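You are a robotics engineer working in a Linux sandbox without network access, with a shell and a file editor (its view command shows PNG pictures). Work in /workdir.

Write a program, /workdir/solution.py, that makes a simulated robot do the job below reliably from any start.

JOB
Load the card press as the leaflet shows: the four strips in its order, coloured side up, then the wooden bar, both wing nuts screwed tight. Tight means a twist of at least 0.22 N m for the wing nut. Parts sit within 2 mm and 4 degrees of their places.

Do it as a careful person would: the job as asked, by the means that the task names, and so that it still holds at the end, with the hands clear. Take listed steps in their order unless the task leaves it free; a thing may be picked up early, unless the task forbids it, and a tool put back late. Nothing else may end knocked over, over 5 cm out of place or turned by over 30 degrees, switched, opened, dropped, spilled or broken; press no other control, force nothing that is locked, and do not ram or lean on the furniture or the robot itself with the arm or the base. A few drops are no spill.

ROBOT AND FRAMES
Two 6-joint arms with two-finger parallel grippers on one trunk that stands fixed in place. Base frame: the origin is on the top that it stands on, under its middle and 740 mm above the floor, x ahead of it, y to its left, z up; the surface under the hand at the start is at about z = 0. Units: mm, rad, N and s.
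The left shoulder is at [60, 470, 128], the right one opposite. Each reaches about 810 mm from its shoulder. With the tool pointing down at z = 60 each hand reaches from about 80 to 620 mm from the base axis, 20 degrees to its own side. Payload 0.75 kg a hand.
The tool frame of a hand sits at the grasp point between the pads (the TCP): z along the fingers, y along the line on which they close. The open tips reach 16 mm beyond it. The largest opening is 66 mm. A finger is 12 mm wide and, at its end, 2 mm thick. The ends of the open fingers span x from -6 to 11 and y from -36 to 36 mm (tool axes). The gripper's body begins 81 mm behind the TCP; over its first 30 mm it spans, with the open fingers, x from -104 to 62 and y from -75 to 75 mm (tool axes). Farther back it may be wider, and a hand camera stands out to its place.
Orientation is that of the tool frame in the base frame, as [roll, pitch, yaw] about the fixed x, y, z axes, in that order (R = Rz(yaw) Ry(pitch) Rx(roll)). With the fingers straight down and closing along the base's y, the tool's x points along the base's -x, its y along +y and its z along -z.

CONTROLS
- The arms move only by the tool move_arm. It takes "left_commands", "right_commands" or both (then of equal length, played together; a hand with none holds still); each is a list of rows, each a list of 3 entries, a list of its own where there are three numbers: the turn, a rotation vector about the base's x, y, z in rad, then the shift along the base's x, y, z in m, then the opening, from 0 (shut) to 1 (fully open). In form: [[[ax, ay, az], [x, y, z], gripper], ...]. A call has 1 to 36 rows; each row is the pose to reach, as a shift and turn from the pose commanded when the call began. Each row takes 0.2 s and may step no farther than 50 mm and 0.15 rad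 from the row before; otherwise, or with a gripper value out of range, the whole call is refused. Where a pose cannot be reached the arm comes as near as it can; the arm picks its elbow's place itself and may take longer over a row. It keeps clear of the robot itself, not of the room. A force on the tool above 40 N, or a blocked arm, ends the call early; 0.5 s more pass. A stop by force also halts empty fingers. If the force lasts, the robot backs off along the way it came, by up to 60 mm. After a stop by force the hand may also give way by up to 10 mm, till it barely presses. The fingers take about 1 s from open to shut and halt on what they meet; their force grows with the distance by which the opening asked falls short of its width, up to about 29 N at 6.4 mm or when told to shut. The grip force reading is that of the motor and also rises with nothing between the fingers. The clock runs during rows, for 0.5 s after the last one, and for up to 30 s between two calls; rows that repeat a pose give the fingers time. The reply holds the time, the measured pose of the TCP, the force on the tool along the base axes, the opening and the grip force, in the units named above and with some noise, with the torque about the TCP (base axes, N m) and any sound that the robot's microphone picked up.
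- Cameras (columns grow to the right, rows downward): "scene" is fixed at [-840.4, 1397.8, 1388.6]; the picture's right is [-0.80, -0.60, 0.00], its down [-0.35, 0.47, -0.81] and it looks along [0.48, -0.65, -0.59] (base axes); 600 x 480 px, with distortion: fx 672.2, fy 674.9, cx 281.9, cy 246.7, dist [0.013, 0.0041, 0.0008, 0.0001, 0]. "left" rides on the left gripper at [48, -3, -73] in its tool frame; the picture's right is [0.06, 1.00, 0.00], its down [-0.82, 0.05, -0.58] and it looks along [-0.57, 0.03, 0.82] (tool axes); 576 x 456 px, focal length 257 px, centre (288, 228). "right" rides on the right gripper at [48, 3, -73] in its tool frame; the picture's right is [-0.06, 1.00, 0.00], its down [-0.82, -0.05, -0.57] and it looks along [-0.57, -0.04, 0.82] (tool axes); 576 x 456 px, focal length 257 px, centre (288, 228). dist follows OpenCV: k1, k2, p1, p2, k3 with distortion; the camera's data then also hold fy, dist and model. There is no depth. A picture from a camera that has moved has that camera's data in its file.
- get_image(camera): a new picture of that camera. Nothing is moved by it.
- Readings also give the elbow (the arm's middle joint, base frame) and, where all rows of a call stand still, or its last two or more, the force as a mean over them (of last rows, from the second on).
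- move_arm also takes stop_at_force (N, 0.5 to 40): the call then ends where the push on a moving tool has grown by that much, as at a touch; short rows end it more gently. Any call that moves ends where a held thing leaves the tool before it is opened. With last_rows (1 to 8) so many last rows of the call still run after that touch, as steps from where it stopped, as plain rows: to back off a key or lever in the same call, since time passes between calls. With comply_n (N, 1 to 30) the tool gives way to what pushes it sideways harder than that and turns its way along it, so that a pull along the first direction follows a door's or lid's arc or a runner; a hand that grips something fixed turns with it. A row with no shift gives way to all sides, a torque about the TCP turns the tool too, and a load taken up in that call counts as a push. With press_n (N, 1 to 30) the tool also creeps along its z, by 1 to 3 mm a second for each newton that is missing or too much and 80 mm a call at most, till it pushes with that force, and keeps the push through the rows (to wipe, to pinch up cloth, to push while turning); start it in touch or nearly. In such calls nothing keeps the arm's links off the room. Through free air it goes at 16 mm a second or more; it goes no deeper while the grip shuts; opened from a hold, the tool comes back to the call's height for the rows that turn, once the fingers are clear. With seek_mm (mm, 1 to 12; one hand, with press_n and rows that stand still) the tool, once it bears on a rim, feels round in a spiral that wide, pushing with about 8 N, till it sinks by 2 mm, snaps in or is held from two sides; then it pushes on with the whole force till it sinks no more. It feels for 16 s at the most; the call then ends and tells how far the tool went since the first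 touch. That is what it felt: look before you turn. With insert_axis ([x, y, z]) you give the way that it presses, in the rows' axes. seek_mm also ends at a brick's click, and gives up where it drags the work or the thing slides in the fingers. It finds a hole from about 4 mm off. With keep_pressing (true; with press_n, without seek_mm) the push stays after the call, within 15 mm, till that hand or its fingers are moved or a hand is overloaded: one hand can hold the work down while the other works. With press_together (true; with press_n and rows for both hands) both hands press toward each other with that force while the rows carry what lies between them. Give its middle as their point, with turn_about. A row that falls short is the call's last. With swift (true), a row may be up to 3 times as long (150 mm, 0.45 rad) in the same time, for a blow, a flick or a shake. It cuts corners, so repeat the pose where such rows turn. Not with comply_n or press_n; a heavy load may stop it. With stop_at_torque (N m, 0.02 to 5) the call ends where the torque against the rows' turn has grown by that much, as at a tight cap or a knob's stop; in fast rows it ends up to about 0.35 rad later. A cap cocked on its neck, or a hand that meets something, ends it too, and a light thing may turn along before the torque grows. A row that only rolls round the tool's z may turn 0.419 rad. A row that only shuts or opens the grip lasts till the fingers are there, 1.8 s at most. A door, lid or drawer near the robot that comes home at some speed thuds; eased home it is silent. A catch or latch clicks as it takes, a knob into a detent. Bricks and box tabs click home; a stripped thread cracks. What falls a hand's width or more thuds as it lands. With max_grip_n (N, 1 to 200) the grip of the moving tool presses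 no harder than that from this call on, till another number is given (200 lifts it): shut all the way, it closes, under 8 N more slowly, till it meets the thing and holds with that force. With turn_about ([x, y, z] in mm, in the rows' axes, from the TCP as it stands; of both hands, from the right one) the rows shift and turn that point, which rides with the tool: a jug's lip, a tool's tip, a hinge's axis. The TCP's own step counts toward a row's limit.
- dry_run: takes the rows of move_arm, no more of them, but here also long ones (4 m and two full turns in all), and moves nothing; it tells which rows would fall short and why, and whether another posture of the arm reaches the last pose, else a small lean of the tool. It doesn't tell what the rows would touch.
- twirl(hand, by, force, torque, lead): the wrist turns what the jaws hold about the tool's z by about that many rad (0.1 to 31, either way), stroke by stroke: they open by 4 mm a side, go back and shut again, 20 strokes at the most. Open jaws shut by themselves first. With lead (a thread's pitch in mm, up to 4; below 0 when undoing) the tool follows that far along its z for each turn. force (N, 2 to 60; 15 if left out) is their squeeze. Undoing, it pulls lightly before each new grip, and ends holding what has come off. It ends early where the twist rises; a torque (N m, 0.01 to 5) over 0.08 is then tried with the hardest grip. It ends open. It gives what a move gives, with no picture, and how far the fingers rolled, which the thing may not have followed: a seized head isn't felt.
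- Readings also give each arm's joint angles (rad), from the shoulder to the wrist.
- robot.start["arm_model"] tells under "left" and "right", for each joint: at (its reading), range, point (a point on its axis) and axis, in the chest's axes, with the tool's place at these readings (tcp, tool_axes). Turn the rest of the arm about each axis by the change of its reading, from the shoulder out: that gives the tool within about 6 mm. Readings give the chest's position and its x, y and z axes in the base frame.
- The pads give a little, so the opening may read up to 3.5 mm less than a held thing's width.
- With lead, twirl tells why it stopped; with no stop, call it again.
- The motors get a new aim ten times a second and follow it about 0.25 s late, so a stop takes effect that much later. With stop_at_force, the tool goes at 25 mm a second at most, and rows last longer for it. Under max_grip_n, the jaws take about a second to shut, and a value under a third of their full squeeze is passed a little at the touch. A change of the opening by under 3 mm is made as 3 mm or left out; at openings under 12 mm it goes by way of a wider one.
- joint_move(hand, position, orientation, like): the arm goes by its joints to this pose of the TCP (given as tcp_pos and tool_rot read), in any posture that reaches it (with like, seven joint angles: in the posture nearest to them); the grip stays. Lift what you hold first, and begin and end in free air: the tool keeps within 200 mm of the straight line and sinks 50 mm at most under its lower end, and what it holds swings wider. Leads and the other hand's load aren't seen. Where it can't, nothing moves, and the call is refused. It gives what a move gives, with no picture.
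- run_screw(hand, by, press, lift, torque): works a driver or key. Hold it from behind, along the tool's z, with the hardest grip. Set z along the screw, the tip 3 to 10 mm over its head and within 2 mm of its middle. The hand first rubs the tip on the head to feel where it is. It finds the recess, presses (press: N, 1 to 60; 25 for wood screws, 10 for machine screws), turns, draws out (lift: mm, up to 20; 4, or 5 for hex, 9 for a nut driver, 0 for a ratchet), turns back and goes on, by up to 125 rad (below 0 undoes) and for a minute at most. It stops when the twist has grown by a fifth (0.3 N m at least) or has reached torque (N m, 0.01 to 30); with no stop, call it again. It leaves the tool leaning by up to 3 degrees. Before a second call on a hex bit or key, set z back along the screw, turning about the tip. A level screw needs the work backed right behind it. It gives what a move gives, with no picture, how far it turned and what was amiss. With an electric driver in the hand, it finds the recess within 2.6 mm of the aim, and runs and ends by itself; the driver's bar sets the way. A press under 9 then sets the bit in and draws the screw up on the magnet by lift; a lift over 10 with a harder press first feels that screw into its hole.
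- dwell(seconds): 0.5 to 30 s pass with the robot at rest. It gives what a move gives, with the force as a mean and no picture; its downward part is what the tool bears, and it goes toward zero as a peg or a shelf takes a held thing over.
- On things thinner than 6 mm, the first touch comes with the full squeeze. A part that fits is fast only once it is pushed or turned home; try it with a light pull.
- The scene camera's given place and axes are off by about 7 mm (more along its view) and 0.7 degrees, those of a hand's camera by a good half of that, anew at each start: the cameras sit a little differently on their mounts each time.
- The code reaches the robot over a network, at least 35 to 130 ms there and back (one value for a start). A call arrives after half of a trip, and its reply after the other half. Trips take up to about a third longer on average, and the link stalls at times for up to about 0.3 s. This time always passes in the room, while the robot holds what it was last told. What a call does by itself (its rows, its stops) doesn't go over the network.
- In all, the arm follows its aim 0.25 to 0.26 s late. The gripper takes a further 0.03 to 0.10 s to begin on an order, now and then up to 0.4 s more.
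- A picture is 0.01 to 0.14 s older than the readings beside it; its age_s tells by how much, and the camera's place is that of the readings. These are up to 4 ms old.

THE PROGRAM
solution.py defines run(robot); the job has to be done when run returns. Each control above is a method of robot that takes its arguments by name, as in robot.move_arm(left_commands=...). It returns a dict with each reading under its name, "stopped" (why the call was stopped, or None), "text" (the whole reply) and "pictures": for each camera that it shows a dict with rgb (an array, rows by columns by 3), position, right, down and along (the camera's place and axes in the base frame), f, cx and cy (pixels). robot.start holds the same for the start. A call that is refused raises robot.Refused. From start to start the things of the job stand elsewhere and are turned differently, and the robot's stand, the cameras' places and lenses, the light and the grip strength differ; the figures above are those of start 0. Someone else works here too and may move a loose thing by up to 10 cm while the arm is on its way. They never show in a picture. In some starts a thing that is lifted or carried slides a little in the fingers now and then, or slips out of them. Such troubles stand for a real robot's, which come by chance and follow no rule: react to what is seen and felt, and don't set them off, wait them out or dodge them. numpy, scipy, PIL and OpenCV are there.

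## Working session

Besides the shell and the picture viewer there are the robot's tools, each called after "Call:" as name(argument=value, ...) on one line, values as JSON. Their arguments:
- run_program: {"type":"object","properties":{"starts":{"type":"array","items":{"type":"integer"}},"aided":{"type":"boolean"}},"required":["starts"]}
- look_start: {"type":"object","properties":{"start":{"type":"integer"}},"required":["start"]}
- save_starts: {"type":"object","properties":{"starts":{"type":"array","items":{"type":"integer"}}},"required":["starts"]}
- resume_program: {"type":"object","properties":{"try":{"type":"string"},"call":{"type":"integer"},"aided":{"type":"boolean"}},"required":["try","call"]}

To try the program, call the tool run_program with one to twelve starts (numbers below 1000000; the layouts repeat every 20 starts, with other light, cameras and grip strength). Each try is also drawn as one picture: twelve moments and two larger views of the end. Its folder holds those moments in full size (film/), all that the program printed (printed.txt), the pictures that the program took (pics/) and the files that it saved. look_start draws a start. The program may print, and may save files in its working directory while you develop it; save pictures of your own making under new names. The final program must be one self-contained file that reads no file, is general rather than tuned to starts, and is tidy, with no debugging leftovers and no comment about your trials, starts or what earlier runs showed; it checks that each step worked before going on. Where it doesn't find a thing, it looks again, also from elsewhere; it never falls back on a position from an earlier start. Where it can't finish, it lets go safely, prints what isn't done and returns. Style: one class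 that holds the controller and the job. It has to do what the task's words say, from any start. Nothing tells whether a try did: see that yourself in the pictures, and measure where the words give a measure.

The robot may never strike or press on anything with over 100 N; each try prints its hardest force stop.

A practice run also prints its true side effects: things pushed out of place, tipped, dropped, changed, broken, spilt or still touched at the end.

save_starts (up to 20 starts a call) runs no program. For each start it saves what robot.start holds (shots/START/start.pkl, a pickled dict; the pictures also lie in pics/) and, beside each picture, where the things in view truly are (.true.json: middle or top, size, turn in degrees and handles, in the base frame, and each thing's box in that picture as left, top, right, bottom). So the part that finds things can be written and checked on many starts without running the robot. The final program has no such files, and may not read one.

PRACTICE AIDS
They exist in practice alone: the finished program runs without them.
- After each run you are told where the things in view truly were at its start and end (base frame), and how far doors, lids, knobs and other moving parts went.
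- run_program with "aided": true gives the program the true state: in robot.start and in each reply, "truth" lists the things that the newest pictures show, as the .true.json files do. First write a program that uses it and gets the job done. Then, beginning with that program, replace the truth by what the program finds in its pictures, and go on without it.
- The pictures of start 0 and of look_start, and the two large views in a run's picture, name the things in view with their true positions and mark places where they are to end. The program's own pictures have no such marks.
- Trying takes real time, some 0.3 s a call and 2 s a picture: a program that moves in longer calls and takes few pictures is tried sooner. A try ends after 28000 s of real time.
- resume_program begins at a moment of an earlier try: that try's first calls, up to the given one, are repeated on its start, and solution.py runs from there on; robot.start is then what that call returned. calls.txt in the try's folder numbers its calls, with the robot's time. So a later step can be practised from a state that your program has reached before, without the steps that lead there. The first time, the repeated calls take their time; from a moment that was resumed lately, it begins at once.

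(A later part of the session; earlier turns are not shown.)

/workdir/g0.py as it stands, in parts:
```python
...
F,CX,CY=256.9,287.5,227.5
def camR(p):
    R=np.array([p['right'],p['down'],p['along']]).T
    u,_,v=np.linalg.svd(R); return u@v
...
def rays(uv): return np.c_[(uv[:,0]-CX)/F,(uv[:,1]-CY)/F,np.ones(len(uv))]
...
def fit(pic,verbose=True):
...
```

Call:
run_program(starts=[12,17,3], aided=true)

```text
start 12: the program ran to its end; ended at 211 s after 138 calls; force stops 0; side effects: none; picture: runs/005_start12/film.png
truly, at the start (base frame, mm): card strip middle [324.0, -245.0, 20.0], turned -90.0 degrees; card strip middle [414.0, 235.0, 20.0], turned -90.0 degrees; card strip middle [324.0, 235.0, 20.0], turned -90.0 degrees; card strip middle [414.0, -245.0, 20.0], turned -90.0 degrees; press bar middle [158.0, 207.0, 16.0], turned 29.0 degrees; wing nut middle [196.0, -138.0, 16.0], turned -71.0 degrees; wing nut middle [249.0, -331.0, 16.0], turned 150.0 degrees; card press middle [339.0, -5.0, 43.0], turned -90.0 degrees; press board middle [319.0, -5.0, 9.0], turned -90.0 degrees; leaflet middle [589.0, -17.0, 133.0], turned -91.0 degrees
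truly, at the end (base frame, mm): card strip middle [324.0, -245.0, 20.0], turned -90.0 degrees; card strip middle [414.0, 235.0, 20.0], turned -90.0 degrees; card strip middle [324.0, 235.0, 20.0], turned -90.0 degrees; card strip middle [414.0, -245.0, 20.0], turned -90.0 degrees; press bar middle [158.0, 207.0, 16.0], turned 29.0 degrees; wing nut middle [196.0, -138.0, 16.0], turned -71.0 degrees; wing nut middle [249.0, -331.0, 16.0], turned 150.0 degrees; press board middle [319.0, -5.0, 9.0], turned -90.0 degrees; card press middle [339.0, -5.0, 43.0], turned -90.0 degrees; leaflet middle [589.0, -17.0, 133.0], turned -91.0 degrees
r [-1.7  0.3  5.5] [ 0.4 -0.1 -0.9] None
left err [ 1.1  1.5 -0.1] [0.8 1.2 0.4] None
left err [-0.1  4.3 -0. ] [ 1.4  0.3 -0.3] None
left err [-0.7 -1.1  1.4] [ 0.9  0.9 -0.2] None
left err [-3.6  3.   0.1] [ 1.6  0.3 -0.9] None
left err [0.1 2.8 1. ] [0.9 0.9 0.2] None
left err [-1.4 -0.   1. ] [ 1.2  0.6 -0.7] None
left err [-1.6  3.6 -0.7] [1.2 1.1 0.1] None
left err [  1.2   0.5 -10.1] [ 2.1  1.2 -0.4] None
left err [ -0.1  -1.5 -10.5] [ 2.   0.9 -0.3] None
left err [-2.6  0.9  0.3] [ 0.7 -0.  -0.3] None
left err [-2.7  1.2 -0.2] [ 0.9 -0.  -0.3] None
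left err [-2.9  1.6 -0.3] [ 1.   0.1 -0.3] None
left err [-3.6  3.1  0.1] [ 1.3  0.3 -0.4] None
left err [-0.8 -1.   6.7] [ 0.2  0.7 -0.2] None
right err [-1.8 -3.5 -1.5] [-1.1  0.9  0.7] None
skip [310.29465415   7.58432631 150.63845331] [0.97 0.93 0.4  0.36 1.99 1.13]
right err [-1.2 -3.7 -0.5] [-1.3  0.7 -0.3] None
right err [-1.1  1.6  0. ] [-1.2  0.9  1.4] None
right err [-0.5 -5.   0.5] [-1.1  1.  -0. ] None
right err [-0.  -4.7 -3.2] [-1.3  1.   0.7] None
right err [-1.   0.6 -9.2] [-1.7  1.   0.9] None
right err [ 0.5  2.7 -4. ] [-1.3  1.3  0.9] None
right err [ 1.2 -0.3 -0.8] [-1.2  0.4  0.7] None
right err [-3.8 -2.7  0.6] [-1.2  0.8  0.3] None
right err [-0.1 -2.9 -0.7] [-1.4  0.7  1. ] None
right err [-0.9  1.   1. ] [-1.2  0.4  0.7] None
right err [-0.7 -3.   1.4] [-1.1  0.7  0. ] None
right err [ -3.   -1.9 -14.5] [-2.8  1.5  1.1] None
right err [ 1.3 -0.2  3.8] [-0.7  0.6 -0.4] None
right err [ 1.8 -3.  -2.2] [-1.2  0.3  0.8] None
right err [-1.6  1.3 -7.3] [-1.7  0.5  0.6] None
right err [-1.6 -0.3  2.3] [-1.1  0.7  0.2] None
right err [-1.  -2.6 -1.7] [-1.2  0.7  0.9] None
right err [-0.1  0.6 -4.9] [-1.8  0.7  0.6] None
right err [-2.2 -2.  -2.8] [-1.3  0.7  0.9] None
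right err [-0.5  1.7 -6.2] [-1.7  0.9  0.5] None
right err [ 2.  -0.1  4.9] [-0.1  0.6  0.4] None
right err [-2.6 -1.5 -0.9] [-1.6  0.8  0.3] None
right err [ 1.3  2.2 -1.9] [-1.7  0.9  0.8] None
right err [0.7 1.8 2.3] [-0.9  0.8  0.9] None
right err [-4.4 -3.3  1. ] [-1.   0.6  1.1] None
right err [ 1.1 -3.4 -2.2] [-1.3  0.6 -0.1] None
right err [ 0.6  2.6 -3.4] [-1.2  0.6  0.2] None
right err [ 0.6  2.4 -3.3] [-1.2  0.6  0.2] None
right err [-0.7 -0.2  7.9] [-0.2  0.3  0.4] None
right err [ 0.2 -2.8 -0.5] [-1.3  0.7  0.6] None
right err [ 0.6 -2.  -0.2] [-1.   0.4  0.7] None
right err [-0.3 -0.3  6. ] [-0.2 -0.3  0.4] None
right err [ 0.5 -5.2  1.8] [-1.1  0.5 -0.3] None
right err [-0.2 -1.4 -0.5] [-1.6  0.4  0.4] None

start 17: the program ran to its end; ended at 211 s after 138 calls; force stops 0; side effects: none; picture: runs/005_start17/film.png
truly, at the start (base frame, mm): card strip middle [324.0, -145.0, 20.0], turned -90.0 degrees; card strip middle [414.0, 335.0, 20.0], turned -90.0 degrees; card strip middle [324.0, 335.0, 20.0], turned -90.0 degrees; card strip middle [414.0, -145.0, 20.0], turned -90.0 degrees; press bar middle [140.0, 250.0, 15.0], turned 180.0 degrees; wing nut middle [199.0, -163.0, 16.0], turned -84.0 degrees; wing nut middle [249.0, -250.0, 16.0], turned 45.0 degrees; card press middle [339.0, 95.0, 43.0], turned -90.0 degrees; press board middle [319.0, 95.0, 9.0], turned -90.0 degrees; leaflet middle [595.0, 96.0, 133.0], turned -91.0 degrees
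truly, at the end (base frame, mm): card strip middle [324.0, -145.0, 20.0], turned -90.0 degrees; card strip middle [414.0, 335.0, 20.0], turned -90.0 degrees; card strip middle [324.0, 335.0, 20.0], turned -90.0 degrees; card strip middle [414.0, -145.0, 20.0], turned -90.0 degrees; press bar middle [140.0, 250.0, 15.0], turned 180.0 degrees; wing nut middle [199.0, -163.0, 16.0], turned -84.0 degrees; press board middle [319.0, 95.0, 9.0], turned -90.0 degrees; card press middle [339.0, 95.0, 43.0], turned -90.0 degrees
3 -0.41]
skip [224.51846168  66.04604939 141.71295509] [ 1.31  1.04  0.21 -0.11  2.16 -0.4 ]
right err [ 0.4 -3.8  2.6] [-0.9  1.5  0.7] None
right err [ 1.6 -2.3 -3.5] [-1.7  0.6  0.8] None
right err [-5.  -3.   1.9] [-1.3  0.5  0.7] None
skip [221.38009746  92.07976082 142.5758753 ] [1.29 0.64 0.96 0.   1.53 0.68]
right err [-2.4 -1.4  1.9] [-1.1  0.5  1.1] None
skip [234.86146099   6.71543951 146.87182125] [ 1.28  1.06  0.24 -0.19  2.4  -0.61]
skip [293.67760365  82.3212401  138.9610956 ] [1.17 0.21 1.86 0.   1.02 2.2 ]
right err [-1.1 -1.2  1.4] [-1.7  0.8  0.5] None
skip [221.86665768  96.64231732 168.75614691] [ 1.29  1.87 -1.59  0.    2.83  2.48]
skip [226.84787584  68.46255363 144.69966672] [1.27 0.93 0.36 0.   1.85 1.46]
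right err [-3.3 -5.1  4. ] [-0.9  0.6  0.6] None
skip [293.43846668  44.99486482 148.97518547] [1.15 0.99 0.22 0.   1.93 2.04]
right err [ 0.5 -3.9  0.8] [-1.7  0.6  0.9] None
skip [295.801267   101.97070342 137.39433724] [1.18 0.58 1.15 0.   1.42 2.62]
right err [-3.  -0.2 -9. ] [-2.2  0.6  0.4] None
right err [ 1.5 -2.3  4.2] [-0.8  0.8  0.3] None
skip [283.9369264   55.3138906  162.25031288] [ 1.17  1.22 -0.28 -0.    2.19 -0.13]
right err [-3.  -0.6 -5.6] [-1.9  0.6  0.7] None
right err [-2.7  0.4  1.5] [-1.6  0.8  1.7] None
right err [-4.4 -3.7  2.4] [-1.2  0.6  1.3] None
skip [270.31812615  80.69281778 168.80398423] [1.21 0.64 0.9  0.   1.6  1.51]
right err [-0.4  0.1 -0.1] [-0.9  0.8  0.3] None
right err [-1.7 -3.7  1.4] [-1.3  0.7  0.2] None
skip [316.66773901 -15.67314485 144.56258739] [ 1.09  0.8   1.15  0.32  1.78 -0.04]
right err [-4.2 -2.3  3.8] [-0.9  0.8  0.6] None
skip [335.89613154  67.34227115 156.48224956] [ 1.1   1.4  -0.57  0.    2.31  0.09]
right err [-2.1 -1.1 -0.7] [-1.3  0.8  0.8] None
right err [ 0.9 -4.9  2.1] [-0.9  0.5  0.6] None
right err [-4.1 -2.3  1.2] [-1.1  0.5  0.4] None
right err [ 2.6 -3.3 -5. ] [-2.   0.3  0.7] None
right err [-3.8 -1.8  1.2] [-1.2  0.7  0.5] None
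right err [ 0.7 -1.2  0.1] [-1.6  0.7  0.7] None
right err [-1.6 -1.1  0.2] [-1.2  0.7  0.7] None
right err [-1.5 -7.5  2.4] [-1.   1.1  0.1] None
right err [ 1.8 -1.1  2.4] [-0.9  0.7  0.6] None
right err [ 1.7 -1.3  2.5] [-1.   0.7  0.7] None
right err [-0.7 -2.8  9.9] [-0.2  0.3  0.2] None
right err [-0.5 -3.2  3.9] [-1.4  0.6  0.4] None
right err [-1.2 -4.1  3.7] [-1.1  0.7  1.2] None
right err [-2.  -2.4  8.1] [-0.3 -0.2  0.5] None
right err [-1.2 -7.3  5.9] [-1.1  0.7 -0.1] None
right err [-3.  -1.4  5. ] [-1.2  0.3  0.7] None

start 3: the program ran to its end; ended at 207 s after 138 calls; force stops 0; side effects: none; picture: runs/005_start3/film.png
truly, at the start (base frame, mm): card strip middle [324.0, -245.0, 20.0], turned -90.0 degrees; card strip middle [414.0, 235.0, 20.0], turned -90.0 degrees; card strip middle [324.0, 235.0, 20.0], turned -90.0 degrees; card strip middle [414.0, -245.0, 20.0], turned -90.0 degrees; press bar middle [171.0, 221.0, 17.0], turned 161.0 degrees; wing nut middle [186.0, -166.0, 16.0], turned 160.0 degrees; wing nut middle [159.0, -280.0, 9.0], turned -151.0 degrees; card press middle [339.0, -5.0, 43.0], turned -90.0 degrees; press board middle [319.0, -5.0, 9.0], turned -90.0 degrees; leaflet middle [589.0, -5.0, 133.0], turned -90.0 degrees
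truly, at the end (base frame, mm): card strip middle [324.0, -245.0, 20.0], turned -90.0 degrees; card strip middle [414.0, 235.0, 20.0], turned -90.0 degrees; card strip middle [324.0, 235.0, 20.0], turned -90.0 degrees; card strip middle [414.0, -245.0, 20.0], turned -90.0 degrees; press bar middle [171.0, 221.0, 17.0], turned 161.0 degrees; wing nut middle [186.0, -166.0, 16.0], turned 160.0 degrees; wing nut middle [159.0, -280.0, 9.0], turned -151.0 degrees; press board middle [319.0, -5.0, 9.0], turned -90.0 degrees; card press middle [339.0, -5.0, 43.0], turned -90.0 degrees; leaflet middle [589.0, -5.0, 133.0], turned -90.0 degrees
-1.5 -1.1  5.5] [ 0.4 -0.1 -1. ] None
left err [ 2.1  0.3 -0. ] [1.  1.2 0.2] None
left err [-0.3  3.2  0.7] [ 1.3  0.6 -0.2] None
left err [-1.2 -1.9  1.5] [ 1.1  0.7 -0.4] None
left err [-3.3  3.2 -0.1] [ 1.6  0.3 -1. ] None
left err [ 1.1  2.3 -0.2] [1.1 0.8 0.2] None
left err [-1.3 -2.4 -0.4] [ 1.4  0.5 -1.1] None
left err [-0.6  2.9 -0.1] [1.3 0.8 0.3] None
left err [  1.7  -0.8 -10. ] [ 1.9  1.4 -0.3] None
left err [-0.2 -2.2 -9.1] [ 2.1  1.  -0.5] None
left err [-1.2 -1.2  6.5] [ 0.4 -0.  -0.5] None
left err [-1.2 -0.6  5.7] [ 0.5  0.1 -0.5] None
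left err [-1.7 -0.4  5.5] [ 0.5  0.3 -0.5] None
left err [-1.7  0.1  4.1] [ 0.7  0.4 -0.4] None
left err [ 0.4 -3.8  8.2] [ 0.2  0.7 -0.2] None
right err [-3.7 -5.  -1.3] [-1.2  0.9  0.6] None
skip [310.29465415   7.58432631 150.63845331] [0.97 0.87 0.52 0.34 1.94 1.1 ]
right err [-1.5 -6.3 -0.6] [-1.2  1.  -0.1] None
right err [-3.   0.3  1.3] [-1.   0.8  1.2] None
right err [-1.9 -6.3  0.4] [-1.3  0.8 -0.2] None
right err [-0.4 -6.  -2.6] [-1.4  0.7  0.4] None
right err [ 0.8 -1.1  0.1] [-0.6  0.7  0.8] None
right err [-2.8  3.  -4. ] [-1.2  1.4  1. ] None
right err [ 1.1 -2.1 -0.7] [-1.5  0.5  0.7] None
right err [-5.4 -3.2  0.2] [-1.1  0.8  0.5] None
right err [-1.7 -4.1 -3.2] [-1.3  0.7  0.7] None
right err [-1.2  0.2  1.2] [-1.   0.4  0.4] None
right err [-1.4 -2.8  1.3] [-1.3  0.6 -0.2] None
right err [ -3.3  -2.4 -13.8] [-2.7  1.1  1.2] None
right err [-1.  -0.8  2.7] [-1.1  0.5 -0.3] None
right err [ 1.  -5.2 -2.2] [-1.5  0.4  0.5] None
right err [-1.1  0.9 -7.9] [-2.   0.8  0.3] None
right err [ 1.4 -0.   1.6] [-0.9  0.8  0.3] None
right err [ 0.6 -6.3 -1.2] [-1.1  0.9  0.7] None
right err [ 0.7 -1.2 -8.2] [-1.8  0.7  0.7] None
right err [-3.3 -2.6 -3.6] [-1.4  0.6  0.9] None
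right err [-1.8  0.2 -5.9] [-1.8  0.9  0.4] None
right err [ 0.6 -0.4  5.5] [-0.1  0.5  0.6] None
right err [-4.7 -2.4 -1.7] [-1.5  0.7  0.5] None
right err [ 0.6 -0.9 -3.3] [-1.4  0.9  0.8] None
right err [-0.8  0.9  0.4] [-1.1  0.6  1.3] None
right err [-5.8 -3.4  0.3] [-0.9  0.7  0.8] None
right err [ 1.2 -5.7 -2.4] [-1.3  0.7 -0.1] None
right err [-1.5  1.9 -0.8] [-1.2  0.7  0.3] None
right err [-1.6  1.6 -0.7] [-1.2  0.7  0.3] None
right err [-2.2  0.9  5.4] [-0.2  0.3  0.2] None
right err [-0.1 -3.2  0.5] [-1.3  1.   0.3] None
right err [-0.9 -3.4  1. ] [-1.1  0.6  0.8] None
right err [-0.4 -0.8  6.2] [-0.2 -0.1  0.6] None
right err [-0.3 -7.2  2.7] [-1.1  0.6 -0.2] None
right err [-3.  -2.7  0. ] [-1.2  0.2  0.4] None
```

```bash
cd /workdir; cat > g3.py <<'E'
import pickle,cv2,numpy as np,sys,time
from scipy.spatial.transform import Rotation as Rot
from scipy import optimize as opt
from g0 import F,CX,CY,camR,rays,proj,top
np.set_printoptions(suppress=True,linewidth=200)
def rotv(v): return cv2.Rodrigues(np.asarray(v,float))[0]
def logr(R): return Rot.from_matrix(R).as_rotvec()
def ridges(rgb):
    g=cv2.GaussianBlur(np.log(rgb.astype(np.float32).mean(2)+12),(0,0),0.9)
    gx,gy=cv2.Sobel(g,-1,1,0,scale=1/8),cv2.Sobel(g,-1,0,1,scale=1/8)
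    gxx,gxy,gyy=(cv2.Sobel(g,-1,a,b,scale=1/4) for a,b in((2,0),(1,1),(0,2)))
    h=np.hypot((gxx-gyy)/2,gxy); lam=h-(gxx+gyy)/2
    c2,s2=(cv2.GaussianBlur(a*h,(0,0),2) for a in((gxx-gyy)/2,gxy))
    coh=np.hypot(c2,s2)/(cv2.GaussianBlur(h*h,(0,0),2)+1e-12)
    th=0.5*np.arctan2(s2,c2); nx,ny=-np.sin(th),np.cos(th)
    cur=-(gxx*nx*nx+2*gxy*nx*ny+gyy*ny*ny)
    t=(gx*nx+gy*ny)/np.maximum(cur,1e-9)
    sm=cv2.GaussianBlur(rgb,(0,0),2).astype(np.float32)
    grey=(sm[...,0]-sm[...,2]<0.22*sm.mean(2))&(sm.max(2)-sm.min(2)<0.45*sm.max(2))&(sm.mean(2)>45)
    grey=cv2.erode(grey.astype(np.uint8),np.ones((5,5)))>0
    ok=(np.abs(t)*np.maximum(abs(nx),abs(ny))<=0.5)&(cur>0.005)&grey&(coh>0.6)
    ok[:3]=ok[-3:]=False; ok[:,:3]=ok[:,-3:]=False
    n,lab,st,_=cv2.connectedComponentsWithStats(ok.astype(np.uint8),connectivity=8)
    ok&=st[lab,4]>=6
    v,u=np.nonzero(ok)
    return np.c_[u+(t*nx)[ok],v+(t*ny)[ok]],np.c_[np.cos(th[ok]),np.sin(th[ok])],cur[ok]
def grid_res(r,dr,R,p):
    W=r@R.T; s=(8-p[2])/np.minimum(W[:,2],-1e-3); X=p+W*s[:,None]
    tw=np.c_[dr,0*s]@R.T; tw=tw-W*(tw[:,2]/np.minimum(W[:,2],-1e-3))[:,None]
    fam=(abs(tw[:,0])>abs(tw[:,1])).astype(int)
    i=np.arange(len(s)); line=np.round((X[i,fam]-10)/20)*20+10
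    Q=X.copy(); Q[i,fam]=line
    N=np.cross(np.eye(3)[1-fam],Q-p); nc=N@R; k=F/np.hypot(nc[:,0],nc[:,1])
    e=(nc*r).sum(1)*k
    ang=(nc[:,:2]*dr).sum(1)*k/F
    Jm=np.c_[np.cross(W,N),np.cross(np.eye(3)[1-fam],W)]*k[:,None]
    gap=20*abs(Jm[i,3+fam])
    ok=(W[:,2]<-0.25)&(X[:,0]>-162)&(X[:,0]<122)&(abs(X[:,1])<342)&(abs(ang)<0.2)&(gap>5)&~((abs(X[:,0])<52)&(abs(X[:,1])<127))
    return e,Jm,gap,ok,fam
def icp(r,dr,R,p,C):
    P0=np.linalg.inv(C); R0,p0=R,p
    for it in range(14):
        e,Jm,gap,ok,fam=grid_res(r,dr,R,p)
        s=np.sqrt(np.einsum('ij,jk,ik->i',Jm,C,Jm)*0.4**it+0.3**2)
        w=ok*(s<0.3*gap)/(1+(e/(2*s))**2)**2/s**2*0.1
        H=Jm.T@(Jm*w[:,None])+P0
        x=-np.linalg.solve(H,Jm.T@(w*e)+P0@np.r_[logr(R@R0.T),p-p0])
        R=rotv(x[:3])@R; p=p+x[3:]
    inl=ok&(abs(e)<0.6)
    return R,p,np.linalg.inv(H),[int((inl&(fam==f)).sum()) for f in(0,1)],inl.sum()/max(ok.sum(),1)
def blind(r,dr,R,p):
    W=r@R.T; X=p+W*((8-p[2])/W[:,2])[:,None]
    k=(W[:,2]<-0.45*np.linalg.norm(W,axis=1))&(X[:,0]<130)&(X[:,0]>-180); r,dr=r[k],dr[k]; i=np.arange(len(r))
    N=np.cross(r,np.c_[dr,0*i])
    for sc in (0.15,0.1,0.07,0.05,0.04,0.03,0.03):
        nrm=np.array([np.linalg.norm(R[a][:2]-r[:,:2]*R[a][2],axis=1) for a in(0,1)]).T
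        Nw=N@R.T; a=Nw[:,:2]/nrm; ax=abs(a).argmin(1); e=a[i,ax]
        Jm=np.cross(Nw,np.eye(3)[ax])/nrm[i,ax][:,None]; w=1/(1+(e/sc)**2)**2
        R=rotv(-np.linalg.solve(Jm.T@(Jm*w[:,None])+np.eye(3),Jm.T@(w*e)))@R
    W=r@R.T; c=(W[:,:2]/-W[:,2:])[i,1-ax]; k=abs(e)<0.1
    hs=(p[2]-8)+np.arange(-20,20,0.5)
    z=np.array([np.exp(2j*np.pi/20*hs[:,None]*c[k&(ax==1-f)]).sum(1) for f in(0,1)])
    b=abs(z).sum(0).argmax(); xy=10-np.angle(z[:,b])*10/np.pi
    return R,np.r_[xy+np.round((p[:2]-xy)/20)*20,hs[b]+8]
def cov(a,d): return np.diag([np.radians(a)**2]*3+[d**2]*3)
if __name__=='__main__':
    for run in sys.argv[1:]:
        st,log=pickle.load(open(run+'/log.pkl','rb'))
        P=np.array([t for t in st['truth'] if t['name']=='card press'][0]['centre'])*[1,1,0]
        out=[]; off={'left':np.zeros(3),'right':np.zeros(3)}
        t0=time.time()
        for e in log:
            if e[0]!='pic': continue
            h,pic=e[1],e[2]; uv,dr,w=ridges(pic['rgb']); r=rays(uv)
            R0,p0=camR(pic),np.array(pic['position'])-P
            R,p=blind(r,dr,R0,p0+off[h]); R,p,C,n,fr=icp(r,dr,R,p,np.linalg.inv(np.linalg.inv(cov(0.7,1.5))))
            R,p,C,n,fr=icp(r,dr,R,p,cov(0.5,1.5))
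            print(h[0],len(r),n,'%.2f'%fr,np.degrees(logr(R@R0.T)).round(1),(p-p0).round(1),np.sqrt(np.diag(C))[3:].max().round(2),end=' |' if len(out)%2==0 else '\n')
            out.append((h,pic,e[3],R,p,C,n,fr))
        print(time.time()-t0)
        pickle.dump((st,P,out),open(run+'/fit.pkl','wb'))
E
python3 g3.py runs/005_start12; python3 g3.py runs/005_start17 runs/005_start3 | awk 'NR%4==0'
```

```text
l 931 [206, 34] 0.74 [-0.6  2.   0. ] [-9.  -7.1  8.1] 1.17 |l 695 [29, 47] 0.29 [-5.1  2.9  1.6] [  0.6  10.5 -14.4] 0.77
l 784 [169, 6] 0.50 [-3.1  5.7 -0.7] [ 4.9  7.9 -2.8] 1.28 |l 1209 [127, 11] 0.58 [-2.  -6.7 -0.2] [ 3.5 -6.4 19.4] 1.21
l 1042 [52, 98] 0.34 [-4.3  4.9  0.6] [  0.6  10.2 -19. ] 0.95 |l 884 [186, 25] 0.50 [-1.  -1.9  0.5] [ -4.7   6.9 -22.5] 0.77
l 1073 [211, 27] 0.66 [-0.5  0.7  0.9] [2.8 1.8 9.8] 1.14 |l 974 [322, 21] 0.58 [-2.8  9.  -0.4] [-5.9  2.3 10.4] 0.73
l 1147 [54, 70] 0.40 [ 0.7 -2.2  0.3] [  0.9   5.  -11. ] 1.14 |l 884 [95, 59] 0.43 [-1.5 -2.8  2.2] [  0.8   3.7 -22.1] 0.94
l 628 [99, 37] 0.38 [-3.   7.5 -1.1] [ -1.4   5.8 -11.9] 1.11 |l 675 [6, 62] 0.58 [4.6 1.  0.2] [ 7.9 -8.8  0.9] 1.26
l 750 [142, 25] 0.55 [-0.2 -5.   1.1] [ 8.1  3.9 -9.3] 1.22 |l 466 [49, 13] 0.45 [ 9.9  0.3 -2.2] [1.4 9.1 0. ] 1.23
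l 1089 [320, 23] 0.68 [-4.5  3.3 -1.7] [ -5.4   8.6 -10. ] 0.93 |l 1102 [174, 90] 0.55 [-2.4 -2.5 -0.2] [-9.5 -0.5  0. ] 0.59
l 1202 [233, 24] 0.46 [-0.8 -4.3  0.2] [ 0.4 -6.6  7.8] 1.21 |l 686 [65, 25] 0.42 [1.4 1.7 3.1] [  7.2   0.5 -14.3] 0.93
l 902 [80, 28] 0.36 [2.2 6.6 0.1] [ 9.6  1.5 11.1] 1.09 |l 867 [86, 17] 0.29 [0.8 4.5 1. ] [  4.2  -2.2 -20.5] 1.21
l 821 [108, 22] 0.38 [ 3.3 -3.9  2.2] [-11.   -6.5  -2.5] 1.18 |l 830 [93, 9] 0.55 [3.1 3.2 1. ] [ -1.6   4.7 -20. ] 1.11
l 959 [282, 16] 0.58 [ 0.7 -1.9  0.9] [13.3  3.8  1.5] 1.21 |l 327 [52, 0] 0.54 [ -3.  -11.8   0.2] [ 9.5  7.8 -5.3] 1.5
l 1055 [54, 40] 0.22 [-3.1  1.8 -1.7] [  7.1  -5.6 -15. ] 0.88 |l 532 [60, 19] 0.49 [1.  4.9 2.1] [-1.   3.2  5. ] 1.27
l 781 [40, 34] 0.45 [ 1.3 -0.9 -1.4] [0.6 0.9 8.4] 1.24 |l 1356 [247, 17] 0.58 [-0.1  2.3 -0.4] [ 3.2  0.1 19.1] 1.26
l 1130 [56, 55] 0.42 [ 1.1  2.  -0.9] [  1.5   8.1 -10.7] 1.34 |l 736 [255, 41] 0.70 [-1.4  3.4  0.3] [-9.7 -3.8  6.9] 0.58
l 610 [180, 34] 0.63 [-1.7  8.3  0.2] [ 7.3 -2.3 11.3] 1.12 |l 702 [273, 29] 0.68 [-1.2  3.7  0.3] [-9.  -2.4  7.6] 0.53
l 908 [139, 43] 0.45 [-1.6 -0.6  0.3] [-2.5 -2.7  6.3] 0.73 |r 196 [30, 6] 0.53 [ 0.5 23.4  1.8] [10.2  4.3 -7.2] 1.26
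r 128 [35, 12] 0.64 [ 3.  10.5 -2.2] [ 1.2 -6.   8.8] 1.22 |r 273 [19, 18] 0.35 [ -5.2 -12.1  -1. ] [  7.6   7.4 -19.8] 1.36
r 128 [14, 14] 0.74 [-8.1 -6.5 -7. ] [4.7 2.5 7.4] 1.42 |r 381 [194, 8] 0.82 [-5.   5.9 -0.5] [ -0.7 -10.4  -4. ] 1.09
r 695 [112, 39] 0.29 [-11.7   0.4  -2. ] [ 5.4 -3.7 13.7] 1.22 |r 185 [9, 39] 0.84 [-18.   -7.4  -3.2] [-8.4  2.4  7. ] 1.37
r 153 [44, 18] 0.70 [-3.3  2.7 -3.5] [9.7 1.9 0.3] 1.13 |r 172 [46, 5] 0.76 [-1.1 -8.5 -1.7] [8.4 9.1 6.3] 1.31
r 208 [94, 4] 0.97 [-2.8 -5.2 -2.7] [  0.6   4.7 -19.2] 1.35 |r 150 [10, 11] 0.95 [25.5 -3.5  2.3] [ 0.6 -4.7  6.9] 1.47
r 241 [14, 48] 0.60 [-4. -4. -6.] [4.9 5.3 8.7] 1.2 |r 105 [7, 9] 0.67 [-2.7  3.1 -4.1] [  4.   -1.1 -20.3] 1.4
r 170 [10, 25] 0.45 [10.4 -5.3 -1.1] [ 9.7 -6.5 19.6] 1.44 |r 95 [0, 6] 1.00 [-6.5 -0.  -9. ] [ -5.1   1.8 -19. ] 1.5
r 180 [51, 6] 0.71 [-4.5  3.7 -2.4] [-6.4  5.2 -0.9] 1.23 |r 350 [52, 26] 0.27 [-1.5  3.1 -4.2] [  9.   -7.4 -11.8] 0.81
r 117 [15, 12] 0.40 [-4.6  7.3 -5.5] [ -1.6  -7.2 -11.8] 1.19 |r 106 [14, 4] 0.60 [-2.6  5.8 -3.1] [ 1.6 -2.9  8.5] 1.32
r 247 [41, 10] 0.62 [ 5.6 -6.2 -2.5] [-5.1  8.2  5.2] 1.16 |r 320 [74, 9] 0.34 [14.   9.  -1.3] [-11.9   2.6 -21.5] 1.44
r 179 [9, 22] 0.55 [-7.6  8.7 -3. ] [ 5.1 -4.4 19.5] 1.47 |r 124 [24, 25] 0.60 [-9.5 -0.1 -1.3] [ 4.9 -9.6 14.2] 1.41
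r 284 [34, 3] 0.74 [ -3.  -12.5  -2.8] [ 6.5  7.9 19.5] 1.46 |r 199 [24, 14] 0.36 [-3.1 11.2  1.9] [ 4.9  0.3 -4.1] 1.21
r 113 [37, 6] 0.74 [-3.8 -5.  -1.5] [-3.9  4.3  8.2] 1.18 |r 184 [35, 16] 0.45 [-1.3  4.8  0.1] [  6.9  -3.6 -14.3] 1.21
r 120 [9, 8] 0.47 [-4.5 -4.6 -3.4] [  9.   -0.  -20.1] 1.4 |r 147 [35, 7] 0.66 [-3.3  4.1 -1.6] [-0.6  0.4  6.8] 1.29
r 123 [0, 21] 0.62 [ 6.8  1.5 -0.9] [ -0.3  -5.4 -10.5] 1.5 |r 149 [10, 31] 0.76 [ 4.6 -6.   0.5] [  0.2  -6.3 -11.2] 0.75
r 212 [7, 63] 0.90 [-1.6  8.2  0.9] [ 3.7 10.6  7.2] 1.09 |r 197 [3, 52] 0.74 [-1.5  3.3 -0.9] [-4.6 -3.8  5.8] 0.96
r 143 [27, 21] 0.43 [-12.5  -7.3  -4.4] [  3.9  -1.8 -18. ] 1.05 |r 273 [0, 20] 0.30 [-2.9  7.8 -3.1] [3.3 0.1 8.8] 1.5
5.950145721435547
l 1510 [175, 19] 0.47 [ 0.8  1.1 -0.6] [-0.3  4.7 11.2] 1.15 |l 950 [335, 7] 0.75 [-0.6  3.8 -2.1] [-8.4 -1.8 16.2] 1.03
l 497 [34, 25] 0.66 [ 2.  -3.  -2.1] [ 7.1 -8.3  6. ] 1.12 |l 1538 [360, 32] 0.50 [-1.8  1.2 -2.8] [  9.1   6.2 -25.3] 1.06
l 862 [117, 11] 0.78 [-0.8 -6.2 -2.6] [-8.   4.3 19.8] 1.24 |l 791 [254, 28] 0.66 [ 4.8 -0.3  0.9] [-4.8 -5.6  3.5] 1.21
l 548 [85, 27] 0.34 [-1.2  2.1 -2.6] [ 6.8  2.2 12. ] 1.1 |l 791 [206, 16] 0.47 [-1.4  2.7 -1.8] [ 5.5 -7.9 17.2] 0.68
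r 148 [57, 39] 0.89 [ 1.5 -3.2 -0.4] [  9.3 -11.7 -19.9] 1.25 |r 213 [75, 23] 0.67 [-2.  -4.6 -0.6] [-3.8  3.9 20.4] 1.07
r 214 [76, 11] 0.74 [ 0.1 -4.2 -0.5] [3.6 0.1 1.4] 1.03 |r 160 [12, 54] 0.66 [-8.1  6.7 -0.3] [-1.   9.4 18.7] 1.34
r 199 [77, 0] 0.77 [ 5.7 -2.1  2.4] [ -7.9   9.3 -19.8] 1.5 |r 233 [48, 29] 0.57 [4.  6.  2.3] [ -4.6   0.8 -10.4] 1.09
r 174 [17, 43] 0.49 [ 3.9  1.8 -1.3] [ 6.5  9.1 -4.1] 1.04 |r 219 [43, 10] 0.48 [ 2.  -4.5 -5. ] [ 6.6 -0.2  3.1] 1.13
l 2403 [384, 384] 0.62 [ 0.4  3.2 -1.1] [-12.4   5.    0.5] 0.93 |l 3183 [1003, 876] 0.88 [ 0.7  0.7 -1. ] [-2.2  5.3  1.5] 0.27
l 3243 [583, 708] 0.82 [ 0.   1.  -1.5] [-4.1  1.6  3.2] 0.22 |l 3356 [1008, 853] 0.84 [ 0.2  0.6 -1.4] [-3.5  0.1  2.7] 0.18
l 2723 [717, 434] 0.67 [ 0.4  0.2 -1. ] [1.1 6.  1.1] 0.26 |l 2890 [907, 632] 0.86 [ 0.3  0.5 -1. ] [-1.2  5.7  0.9] 0.31
l 2365 [134, 421] 0.47 [ 0.3  1.4 -0.8] [-10.9   5.7   3.2] 0.4 |l 2415 [837, 686] 0.87 [ 0.5  0.6 -0.9] [-2.6  5.6  1.3] 0.18
l 2210 [454, 656] 0.83 [ 0.2  0.7 -1.1] [-3.   4.6  2.9] 0.14 |r 1155 [57, 75] 0.45 [ 3.3  1.1 -3.4] [ 2.7 12.6  5.4] 1.02
r 699 [46, 69] 0.41 [ 2.   7.7 -4.2] [-12.3   2.5  22.8] 1.16 |r 1404 [212, 76] 0.48 [ 1.3 -5.3 -3.8] [  0.7   3.3 -10.7] 0.84
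r 1133 [132, 48] 0.40 [ 3.6  2.6 -2.7] [ 4.3 -8.5  6. ] 1.07 |r 1144 [226, 117] 0.67 [ 0.3  0.6 -3.5] [2.  4.9 1.9] 0.44
r 1374 [331, 72] 0.48 [ 1.5 -2.6 -3.9] [ -5.    5.1 -13.6] 0.48 |r 975 [116, 80] 0.71 [ 1.3  2.2 -3.2] [7.7 3.9 3.7] 0.57
r 1106 [197, 408] 0.86 [ 1.5 -0.3 -3.7] [-5.2  4.9  3.1] 0.18 |r 1303 [208, 493] 0.88 [-0.5 -0.1 -3.7] [-2.9  4.5  2.6] 0.25
```

```bash
cd /workdir; cat > g4.py <<'E'
from g3 import *
ims=[]
for run,k in (('005_start12',3),('005_start12',40),('005_start17',5),('005_start17',45),('005_start3',5),('005_start3',40)):
    st,log=pickle.load(open('runs/'+run+'/log.pkl','rb'))
    pic=[e for e in log if e[0]=='pic'][k][2]
    uv,dr,w=ridges(pic['rgb']); im=pic['rgb'][:,:,::-1].copy(); im2=im.copy()
    im2[uv[:,1].round().astype(int),uv[:,0].round().astype(int)]=(0,255,0)
    ims.append(np.vstack([im[:300],im2[:300]]))
cv2.imwrite('v/a.png',np.vstack([np.hstack(ims[:3]),np.hstack(ims[3:])]))
E
python3 g4.py
```

```text
(no output)
```

View /workdir/v/a.png

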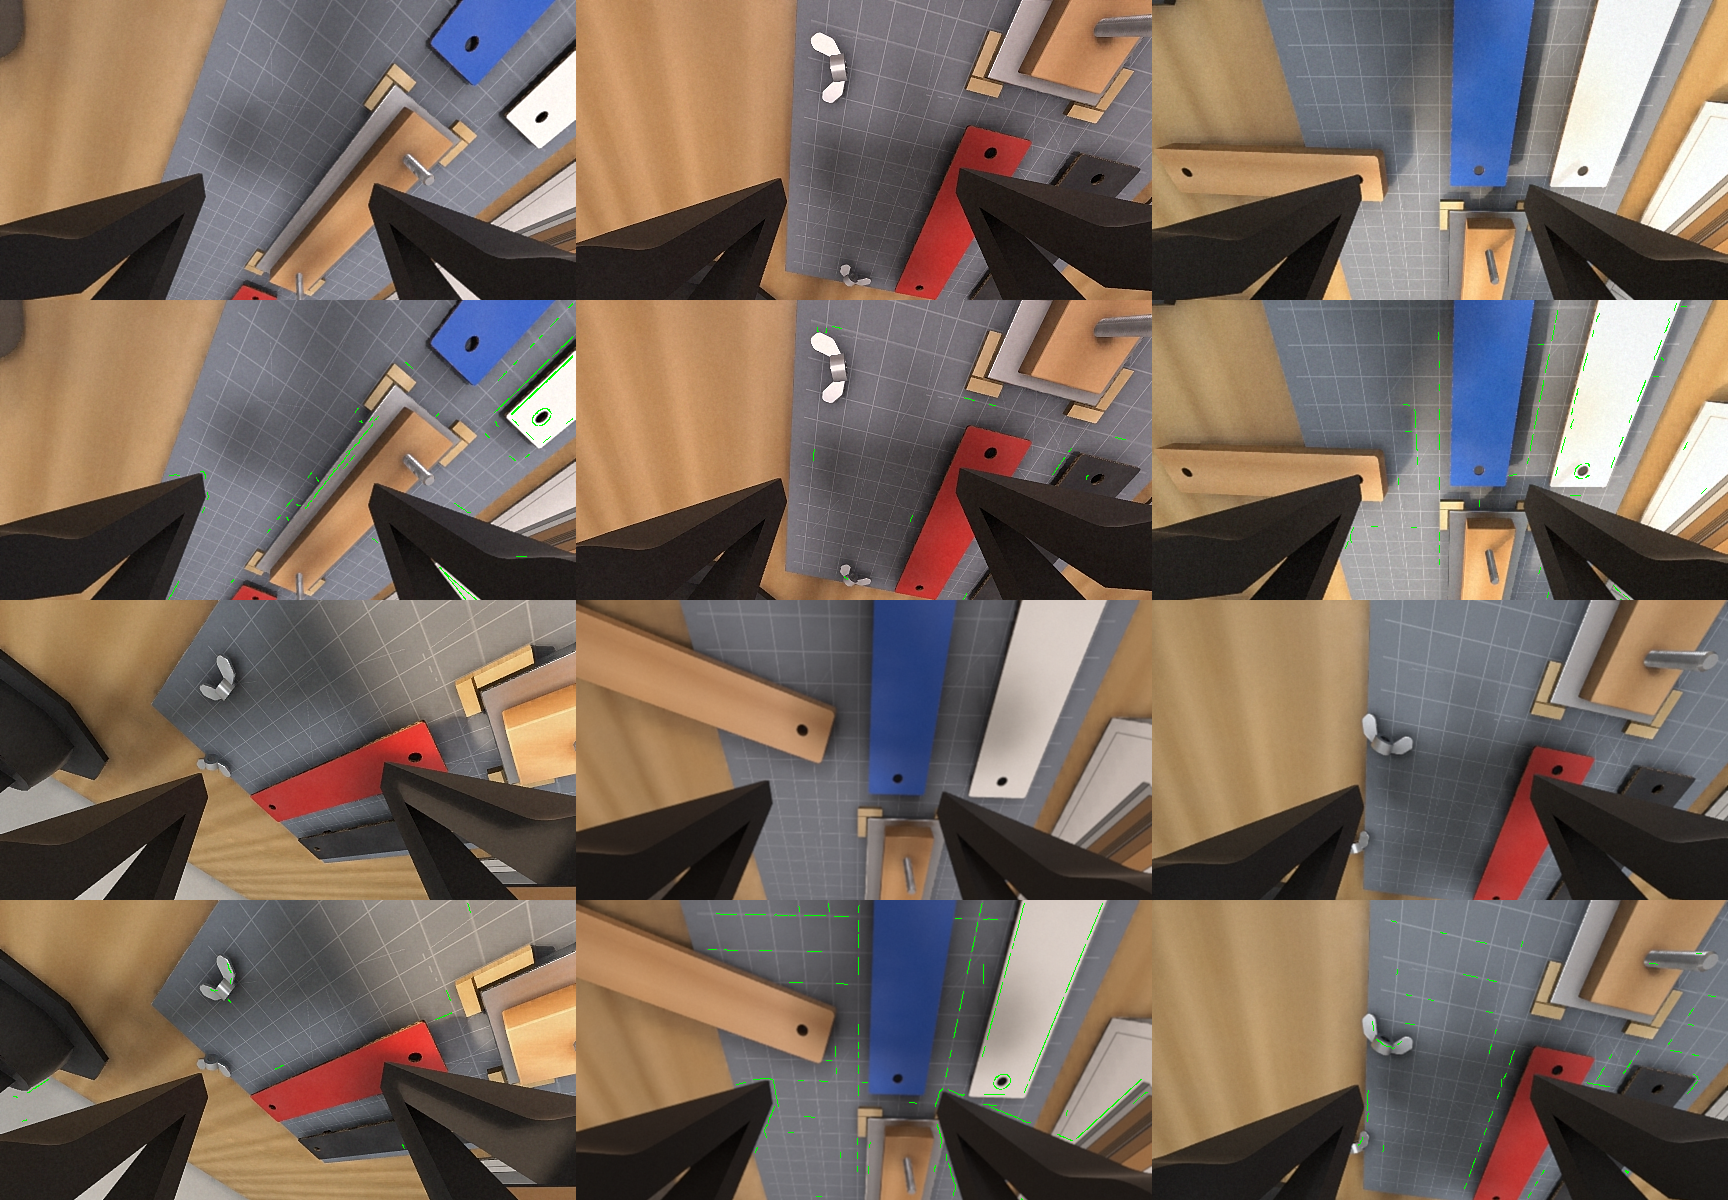

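```bash
cd /workdir; python3 - <<'E'
s=open('g3.py').read()
s=s.replace("""    c2,s2=(cv2.GaussianBlur(a*h,(0,0),2) for a in((gxx-gyy)/2,gxy))
    coh=np.hypot(c2,s2)/(cv2.GaussianBlur(h*h,(0,0),2)+1e-12)""","""    wt=np.maximum(-(gxx+gyy),0)
    c2,s2=(cv2.GaussianBlur(a*wt,(0,0),1.5) for a in((gxx-gyy)/2,gxy))
    coh=np.hypot(c2,s2)/(cv2.GaussianBlur(h*wt,(0,0),1.5)+1e-12)""")
s=s.replace("&(cur>0.005)&grey&(coh>0.6)","&(cur>0.005)&grey&(coh>0.6)&(cv2.GaussianBlur(np.hypot(gx,gy),(0,0),1.5)<0.02+1.0*cur)")
open('g3.py','w').write(s)
E
python3 g4.py; python3 g3.py runs/005_start12 runs/005_start17 runs/005_start3 | awk 'NR%3==0'
```

```text
l 6365 [1900, 1758] 0.90 [-0.9 -2.2  0.8] [ -5.4 -21.2   0.2] 0.12 |l 4985 [512, 502] 0.29 [ 5.9 -2.7 -0.8] [13.1  8.6  8.9] 0.37
l 5290 [1702, 1799] 0.93 [-0.3 -2.1  0.5] [-5.3 -3.7  0.6] 0.18 |l 6204 [501, 679] 0.30 [ 4.5 -0.1 -0.5] [-0.1 11.5  6.9] 0.41
l 6562 [1836, 1709] 0.91 [-1.8 -1.8 -0.1] [13.5 -2.3  0.6] 0.15 |l 7593 [2266, 2281] 0.91 [-1.4 -2.   0.3] [ -6.7 -22.5   0.8] 0.09
l 5561 [1155, 870] 0.47 [-0.  -1.4 -0.7] [-4.7  9.8 -0. ] 0.26 |l 5247 [1680, 1503] 0.85 [-1.3 -1.4  0. ] [14.8 -5.2  4.4] 0.19
l 4702 [385, 534] 0.63 [-1.4  1.7 -1.3] [-17.8  -5.5  11.3] 0.84 |l 6000 [1435, 750] 0.49 [-1.2  2.1  0.3] [ 6.3 -3.9  2. ] 0.14
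r 6502 [1782, 1858] 0.90 [-1.8  2.6 -1.8] [ 8.1 14.5  5.2] 0.14 |r 7319 [1172, 572] 0.43 [-1.7  8.5 -2. ] [-11.8  -4.9   8.8] 0.27
r 4389 [1408, 1277] 0.87 [-0.9  2.4 -2. ] [ 5.8 11.2  2.5] 0.18 |r 6568 [1151, 960] 0.51 [-0.2  1.3 -2.1] [ 1.9 10.6  3.9] 0.26
r 7715 [643, 342] 0.21 [ 4.6  1.8 -0.8] [ 5.9  8.5 -2.1] 0.29 |r 5026 [1675, 1516] 0.89 [-1.1  2.2 -1.7] [ 6.9 -9.7  4. ] 0.16
r 5809 [294, 646] 0.23 [ 4.5  0.9 -1.7] [-0.4 11.6  3.1] 0.29 |r 5399 [462, 458] 0.29 [-11.6   3.2  -1.2] [-9.4 -7.4 16.4] 0.48
r 4654 [1627, 1405] 0.87 [-0.8  2.6 -2. ] [ 5.2 -8.3  2.5] 0.18 |r 7756 [787, 648] 0.32 [-6.6  3.6 -2.2] [-7.4 -6.8  6.8] 0.37
r 5226 [1851, 1544] 0.87 [-1.4  2.6 -2.2] [ 7.9 -7.8  4.2] 0.07 |r 6115 [2059, 1982] 0.88 [-0.9  3.6 -0.9] [ 7.1 -5.5  5.6] 0.07
l 7359 [2228, 2049] 0.88 [-0.6 -0.5 -2.1] [-23.1  -0.2   3.2] 0.21 |l 8283 [216, 378] 0.10 [-5.9  2.5 -0.3] [  2.3  -5.1 -19.9] 0.32
l 4822 [1340, 1027] 0.90 [ 0.1  0.1 -2.1] [-3.2 -5.2  2.4] 0.19 |l 6776 [2290, 2177] 0.88 [-0.5 -0.6 -2.1] [-23.1  -0.5   3.4] 0.14
l 4550 [1459, 1130] 0.92 [ 0.1 -1.  -2.1] [17.5 -3.6  4.3] 0.19 |l 5773 [1236, 826] 0.80 [-0.   0.3 -2. ] [-3.8 14.3  0.7] 0.19
l 6935 [2051, 2052] 0.90 [-0.9 -0.6 -2. ] [ -2.  -18.6   2.9] 0.1 |l 5239 [811, 658] 0.37 [ 4.   0.7 -2.1] [ 2.4 23.1  9.5] 0.31
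l 5330 [1975, 1590] 0.91 [-0.1 -1.2 -2. ] [-2.  -3.6  4. ] 0.18 |l 6283 [2099, 1987] 0.90 [-0.2  1.2 -1.4] [-1.  -0.9  3.8] 0.11
l 6938 [2089, 1929] 0.86 [-1.2 -0.5 -1.9] [-2.6 -0.7  3.6] 0.08 |l 7190 [2211, 1992] 0.86 [-1.2 -0.5 -1.9] [-2.6 -0.7  3.6] 0.09
r 6500 [196, 260] 0.09 [-4.8  3.9 -2.8] [-9.3 -0.2  2.3] 0.4 |r 5304 [1075, 1214] 0.84 [ 0.2  1.4 -0.4] [ 4.8 17.  -1.5] 0.22
r 6259 [1876, 1962] 0.85 [ 0.6  1.2 -1. ] [-16.5  18.6  -0. ] 0.14 |r 4615 [1542, 1446] 0.94 [-0.2  1.4 -0.3] [19.9 -5.8 -3.3] 0.13
r 4571 [1655, 1445] 0.90 [ 0.2  1.4 -0.8] [20.3 -5.1 -1.3] 0.19 |r 5653 [1723, 1741] 0.89 [ 1.   1.2 -1. ] [ 4.2 -3.5  0.4] 0.16
r 6755 [2105, 1989] 0.89 [ 0.2  1.4 -0.4] [ 4.3 -0.3 -2. ] 0.12 |r 7226 [165, 622] 0.15 [-2.3  4.2  1.9] [ 9.5 -0.6 13. ] 0.27
r 4247 [1561, 1785] 0.90 [ 0.3  1.2 -1. ] [ 2.7  0.2 -2.4] 0.18 |r 4298 [1585, 1721] 0.90 [ 0.3  1.2 -1. ] [ 2.7  0.2 -2.3] 0.18
r 4237 [1564, 1562] 0.92 [-0.3  1.  -1.7] [-1.  -0.4 -5.2] 0.08 |r 5208 [1399, 1662] 0.86 [ 0.1  1.1 -1.7] [-1.6  1.6 -2.3] 0.08
l 6524 [2094, 2137] 0.92 [ 0.5  0.6 -1. ] [ -0.7 -13.6   1.2] 0.12 |l 6222 [2241, 1935] 0.94 [ 0.5  0.4 -1. ] [  1.1 -13.4   0.8] 0.12
l 5320 [1631, 1862] 0.93 [ 0.   1.  -1.5] [-4.2  1.8  3.2] 0.13 |l 6562 [2528, 2445] 0.93 [ 0.2  0.6 -1.4] [-3.6  0.1  2.6] 0.1
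l 6731 [1985, 2417] 0.90 [ 0.3  0.6 -1. ] [  0.1 -13.8   1.4] 0.11 |l 6440 [2208, 2084] 0.92 [ 0.4  0.5 -1.1] [  0.9 -13.1   1.5] 0.1
l 5367 [2124, 1995] 0.92 [-0.1  0.7 -0.9] [4.8 4.  0.2] 0.12 |l 5689 [1971, 1743] 0.93 [ 0.6  0.9 -1.2] [-4.5  1.8  1.2] 0.14
l 5928 [2028, 1907] 0.95 [ 0.2  0.6 -1.1] [3.  6.1 0.7] 0.17 |l 5274 [1100, 1258] 0.90 [ 1.2  0.7 -0.4] [-2.9  5.1 -2. ] 0.32
l 5639 [2364, 2259] 0.96 [ 0.2  0.7 -1.2] [-3.   4.4  2.9] 0.06 |r 7504 [1015, 512] 0.31 [-1.4  4.1 -3.4] [-3.3 -5.  -5.2] 0.51
r 6553 [2463, 2360] 0.92 [ 1.9 -1.1 -3.1] [ -5.3 -19.    0.4] 0.09 |r 5164 [1200, 1341] 0.88 [ 1.8 -1.8 -2.7] [-5.3  2.5 -0. ] 0.19
r 7541 [2622, 2520] 0.91 [ 1.6 -2.  -2.7] [-5.   0.3  0.3] 0.09 |r 5628 [933, 364] 0.41 [ 2.4 -5.4 -3.6] [ -0.2 -18.4  11.4] 0.25
r 5782 [1615, 1404] 0.83 [ 1.4 -0.2 -3.3] [ 15.8 -15.9   3.2] 0.18 |r 4914 [1701, 1500] 0.92 [ 1.4 -0.  -3.5] [16.6  4.7  3.8] 0.12
r 6489 [1950, 1689] 0.93 [ 1.6 -0.5 -3.5] [14.7  2.1  1.2] 0.13 |r 5532 [981, 294] 0.36 [-1.8  4.6 -4.1] [ -5.3 -23.2  15.1] 0.75
r 6177 [2385, 2293] 0.93 [ 0.4 -1.7 -3.3] [-6.   2.8  0.6] 0.07 |r 6200 [2215, 1935] 0.91 [ 1.5 -0.5 -3.7] [-6.1  3.7  1.2] 0.05
9.913668394088745
```

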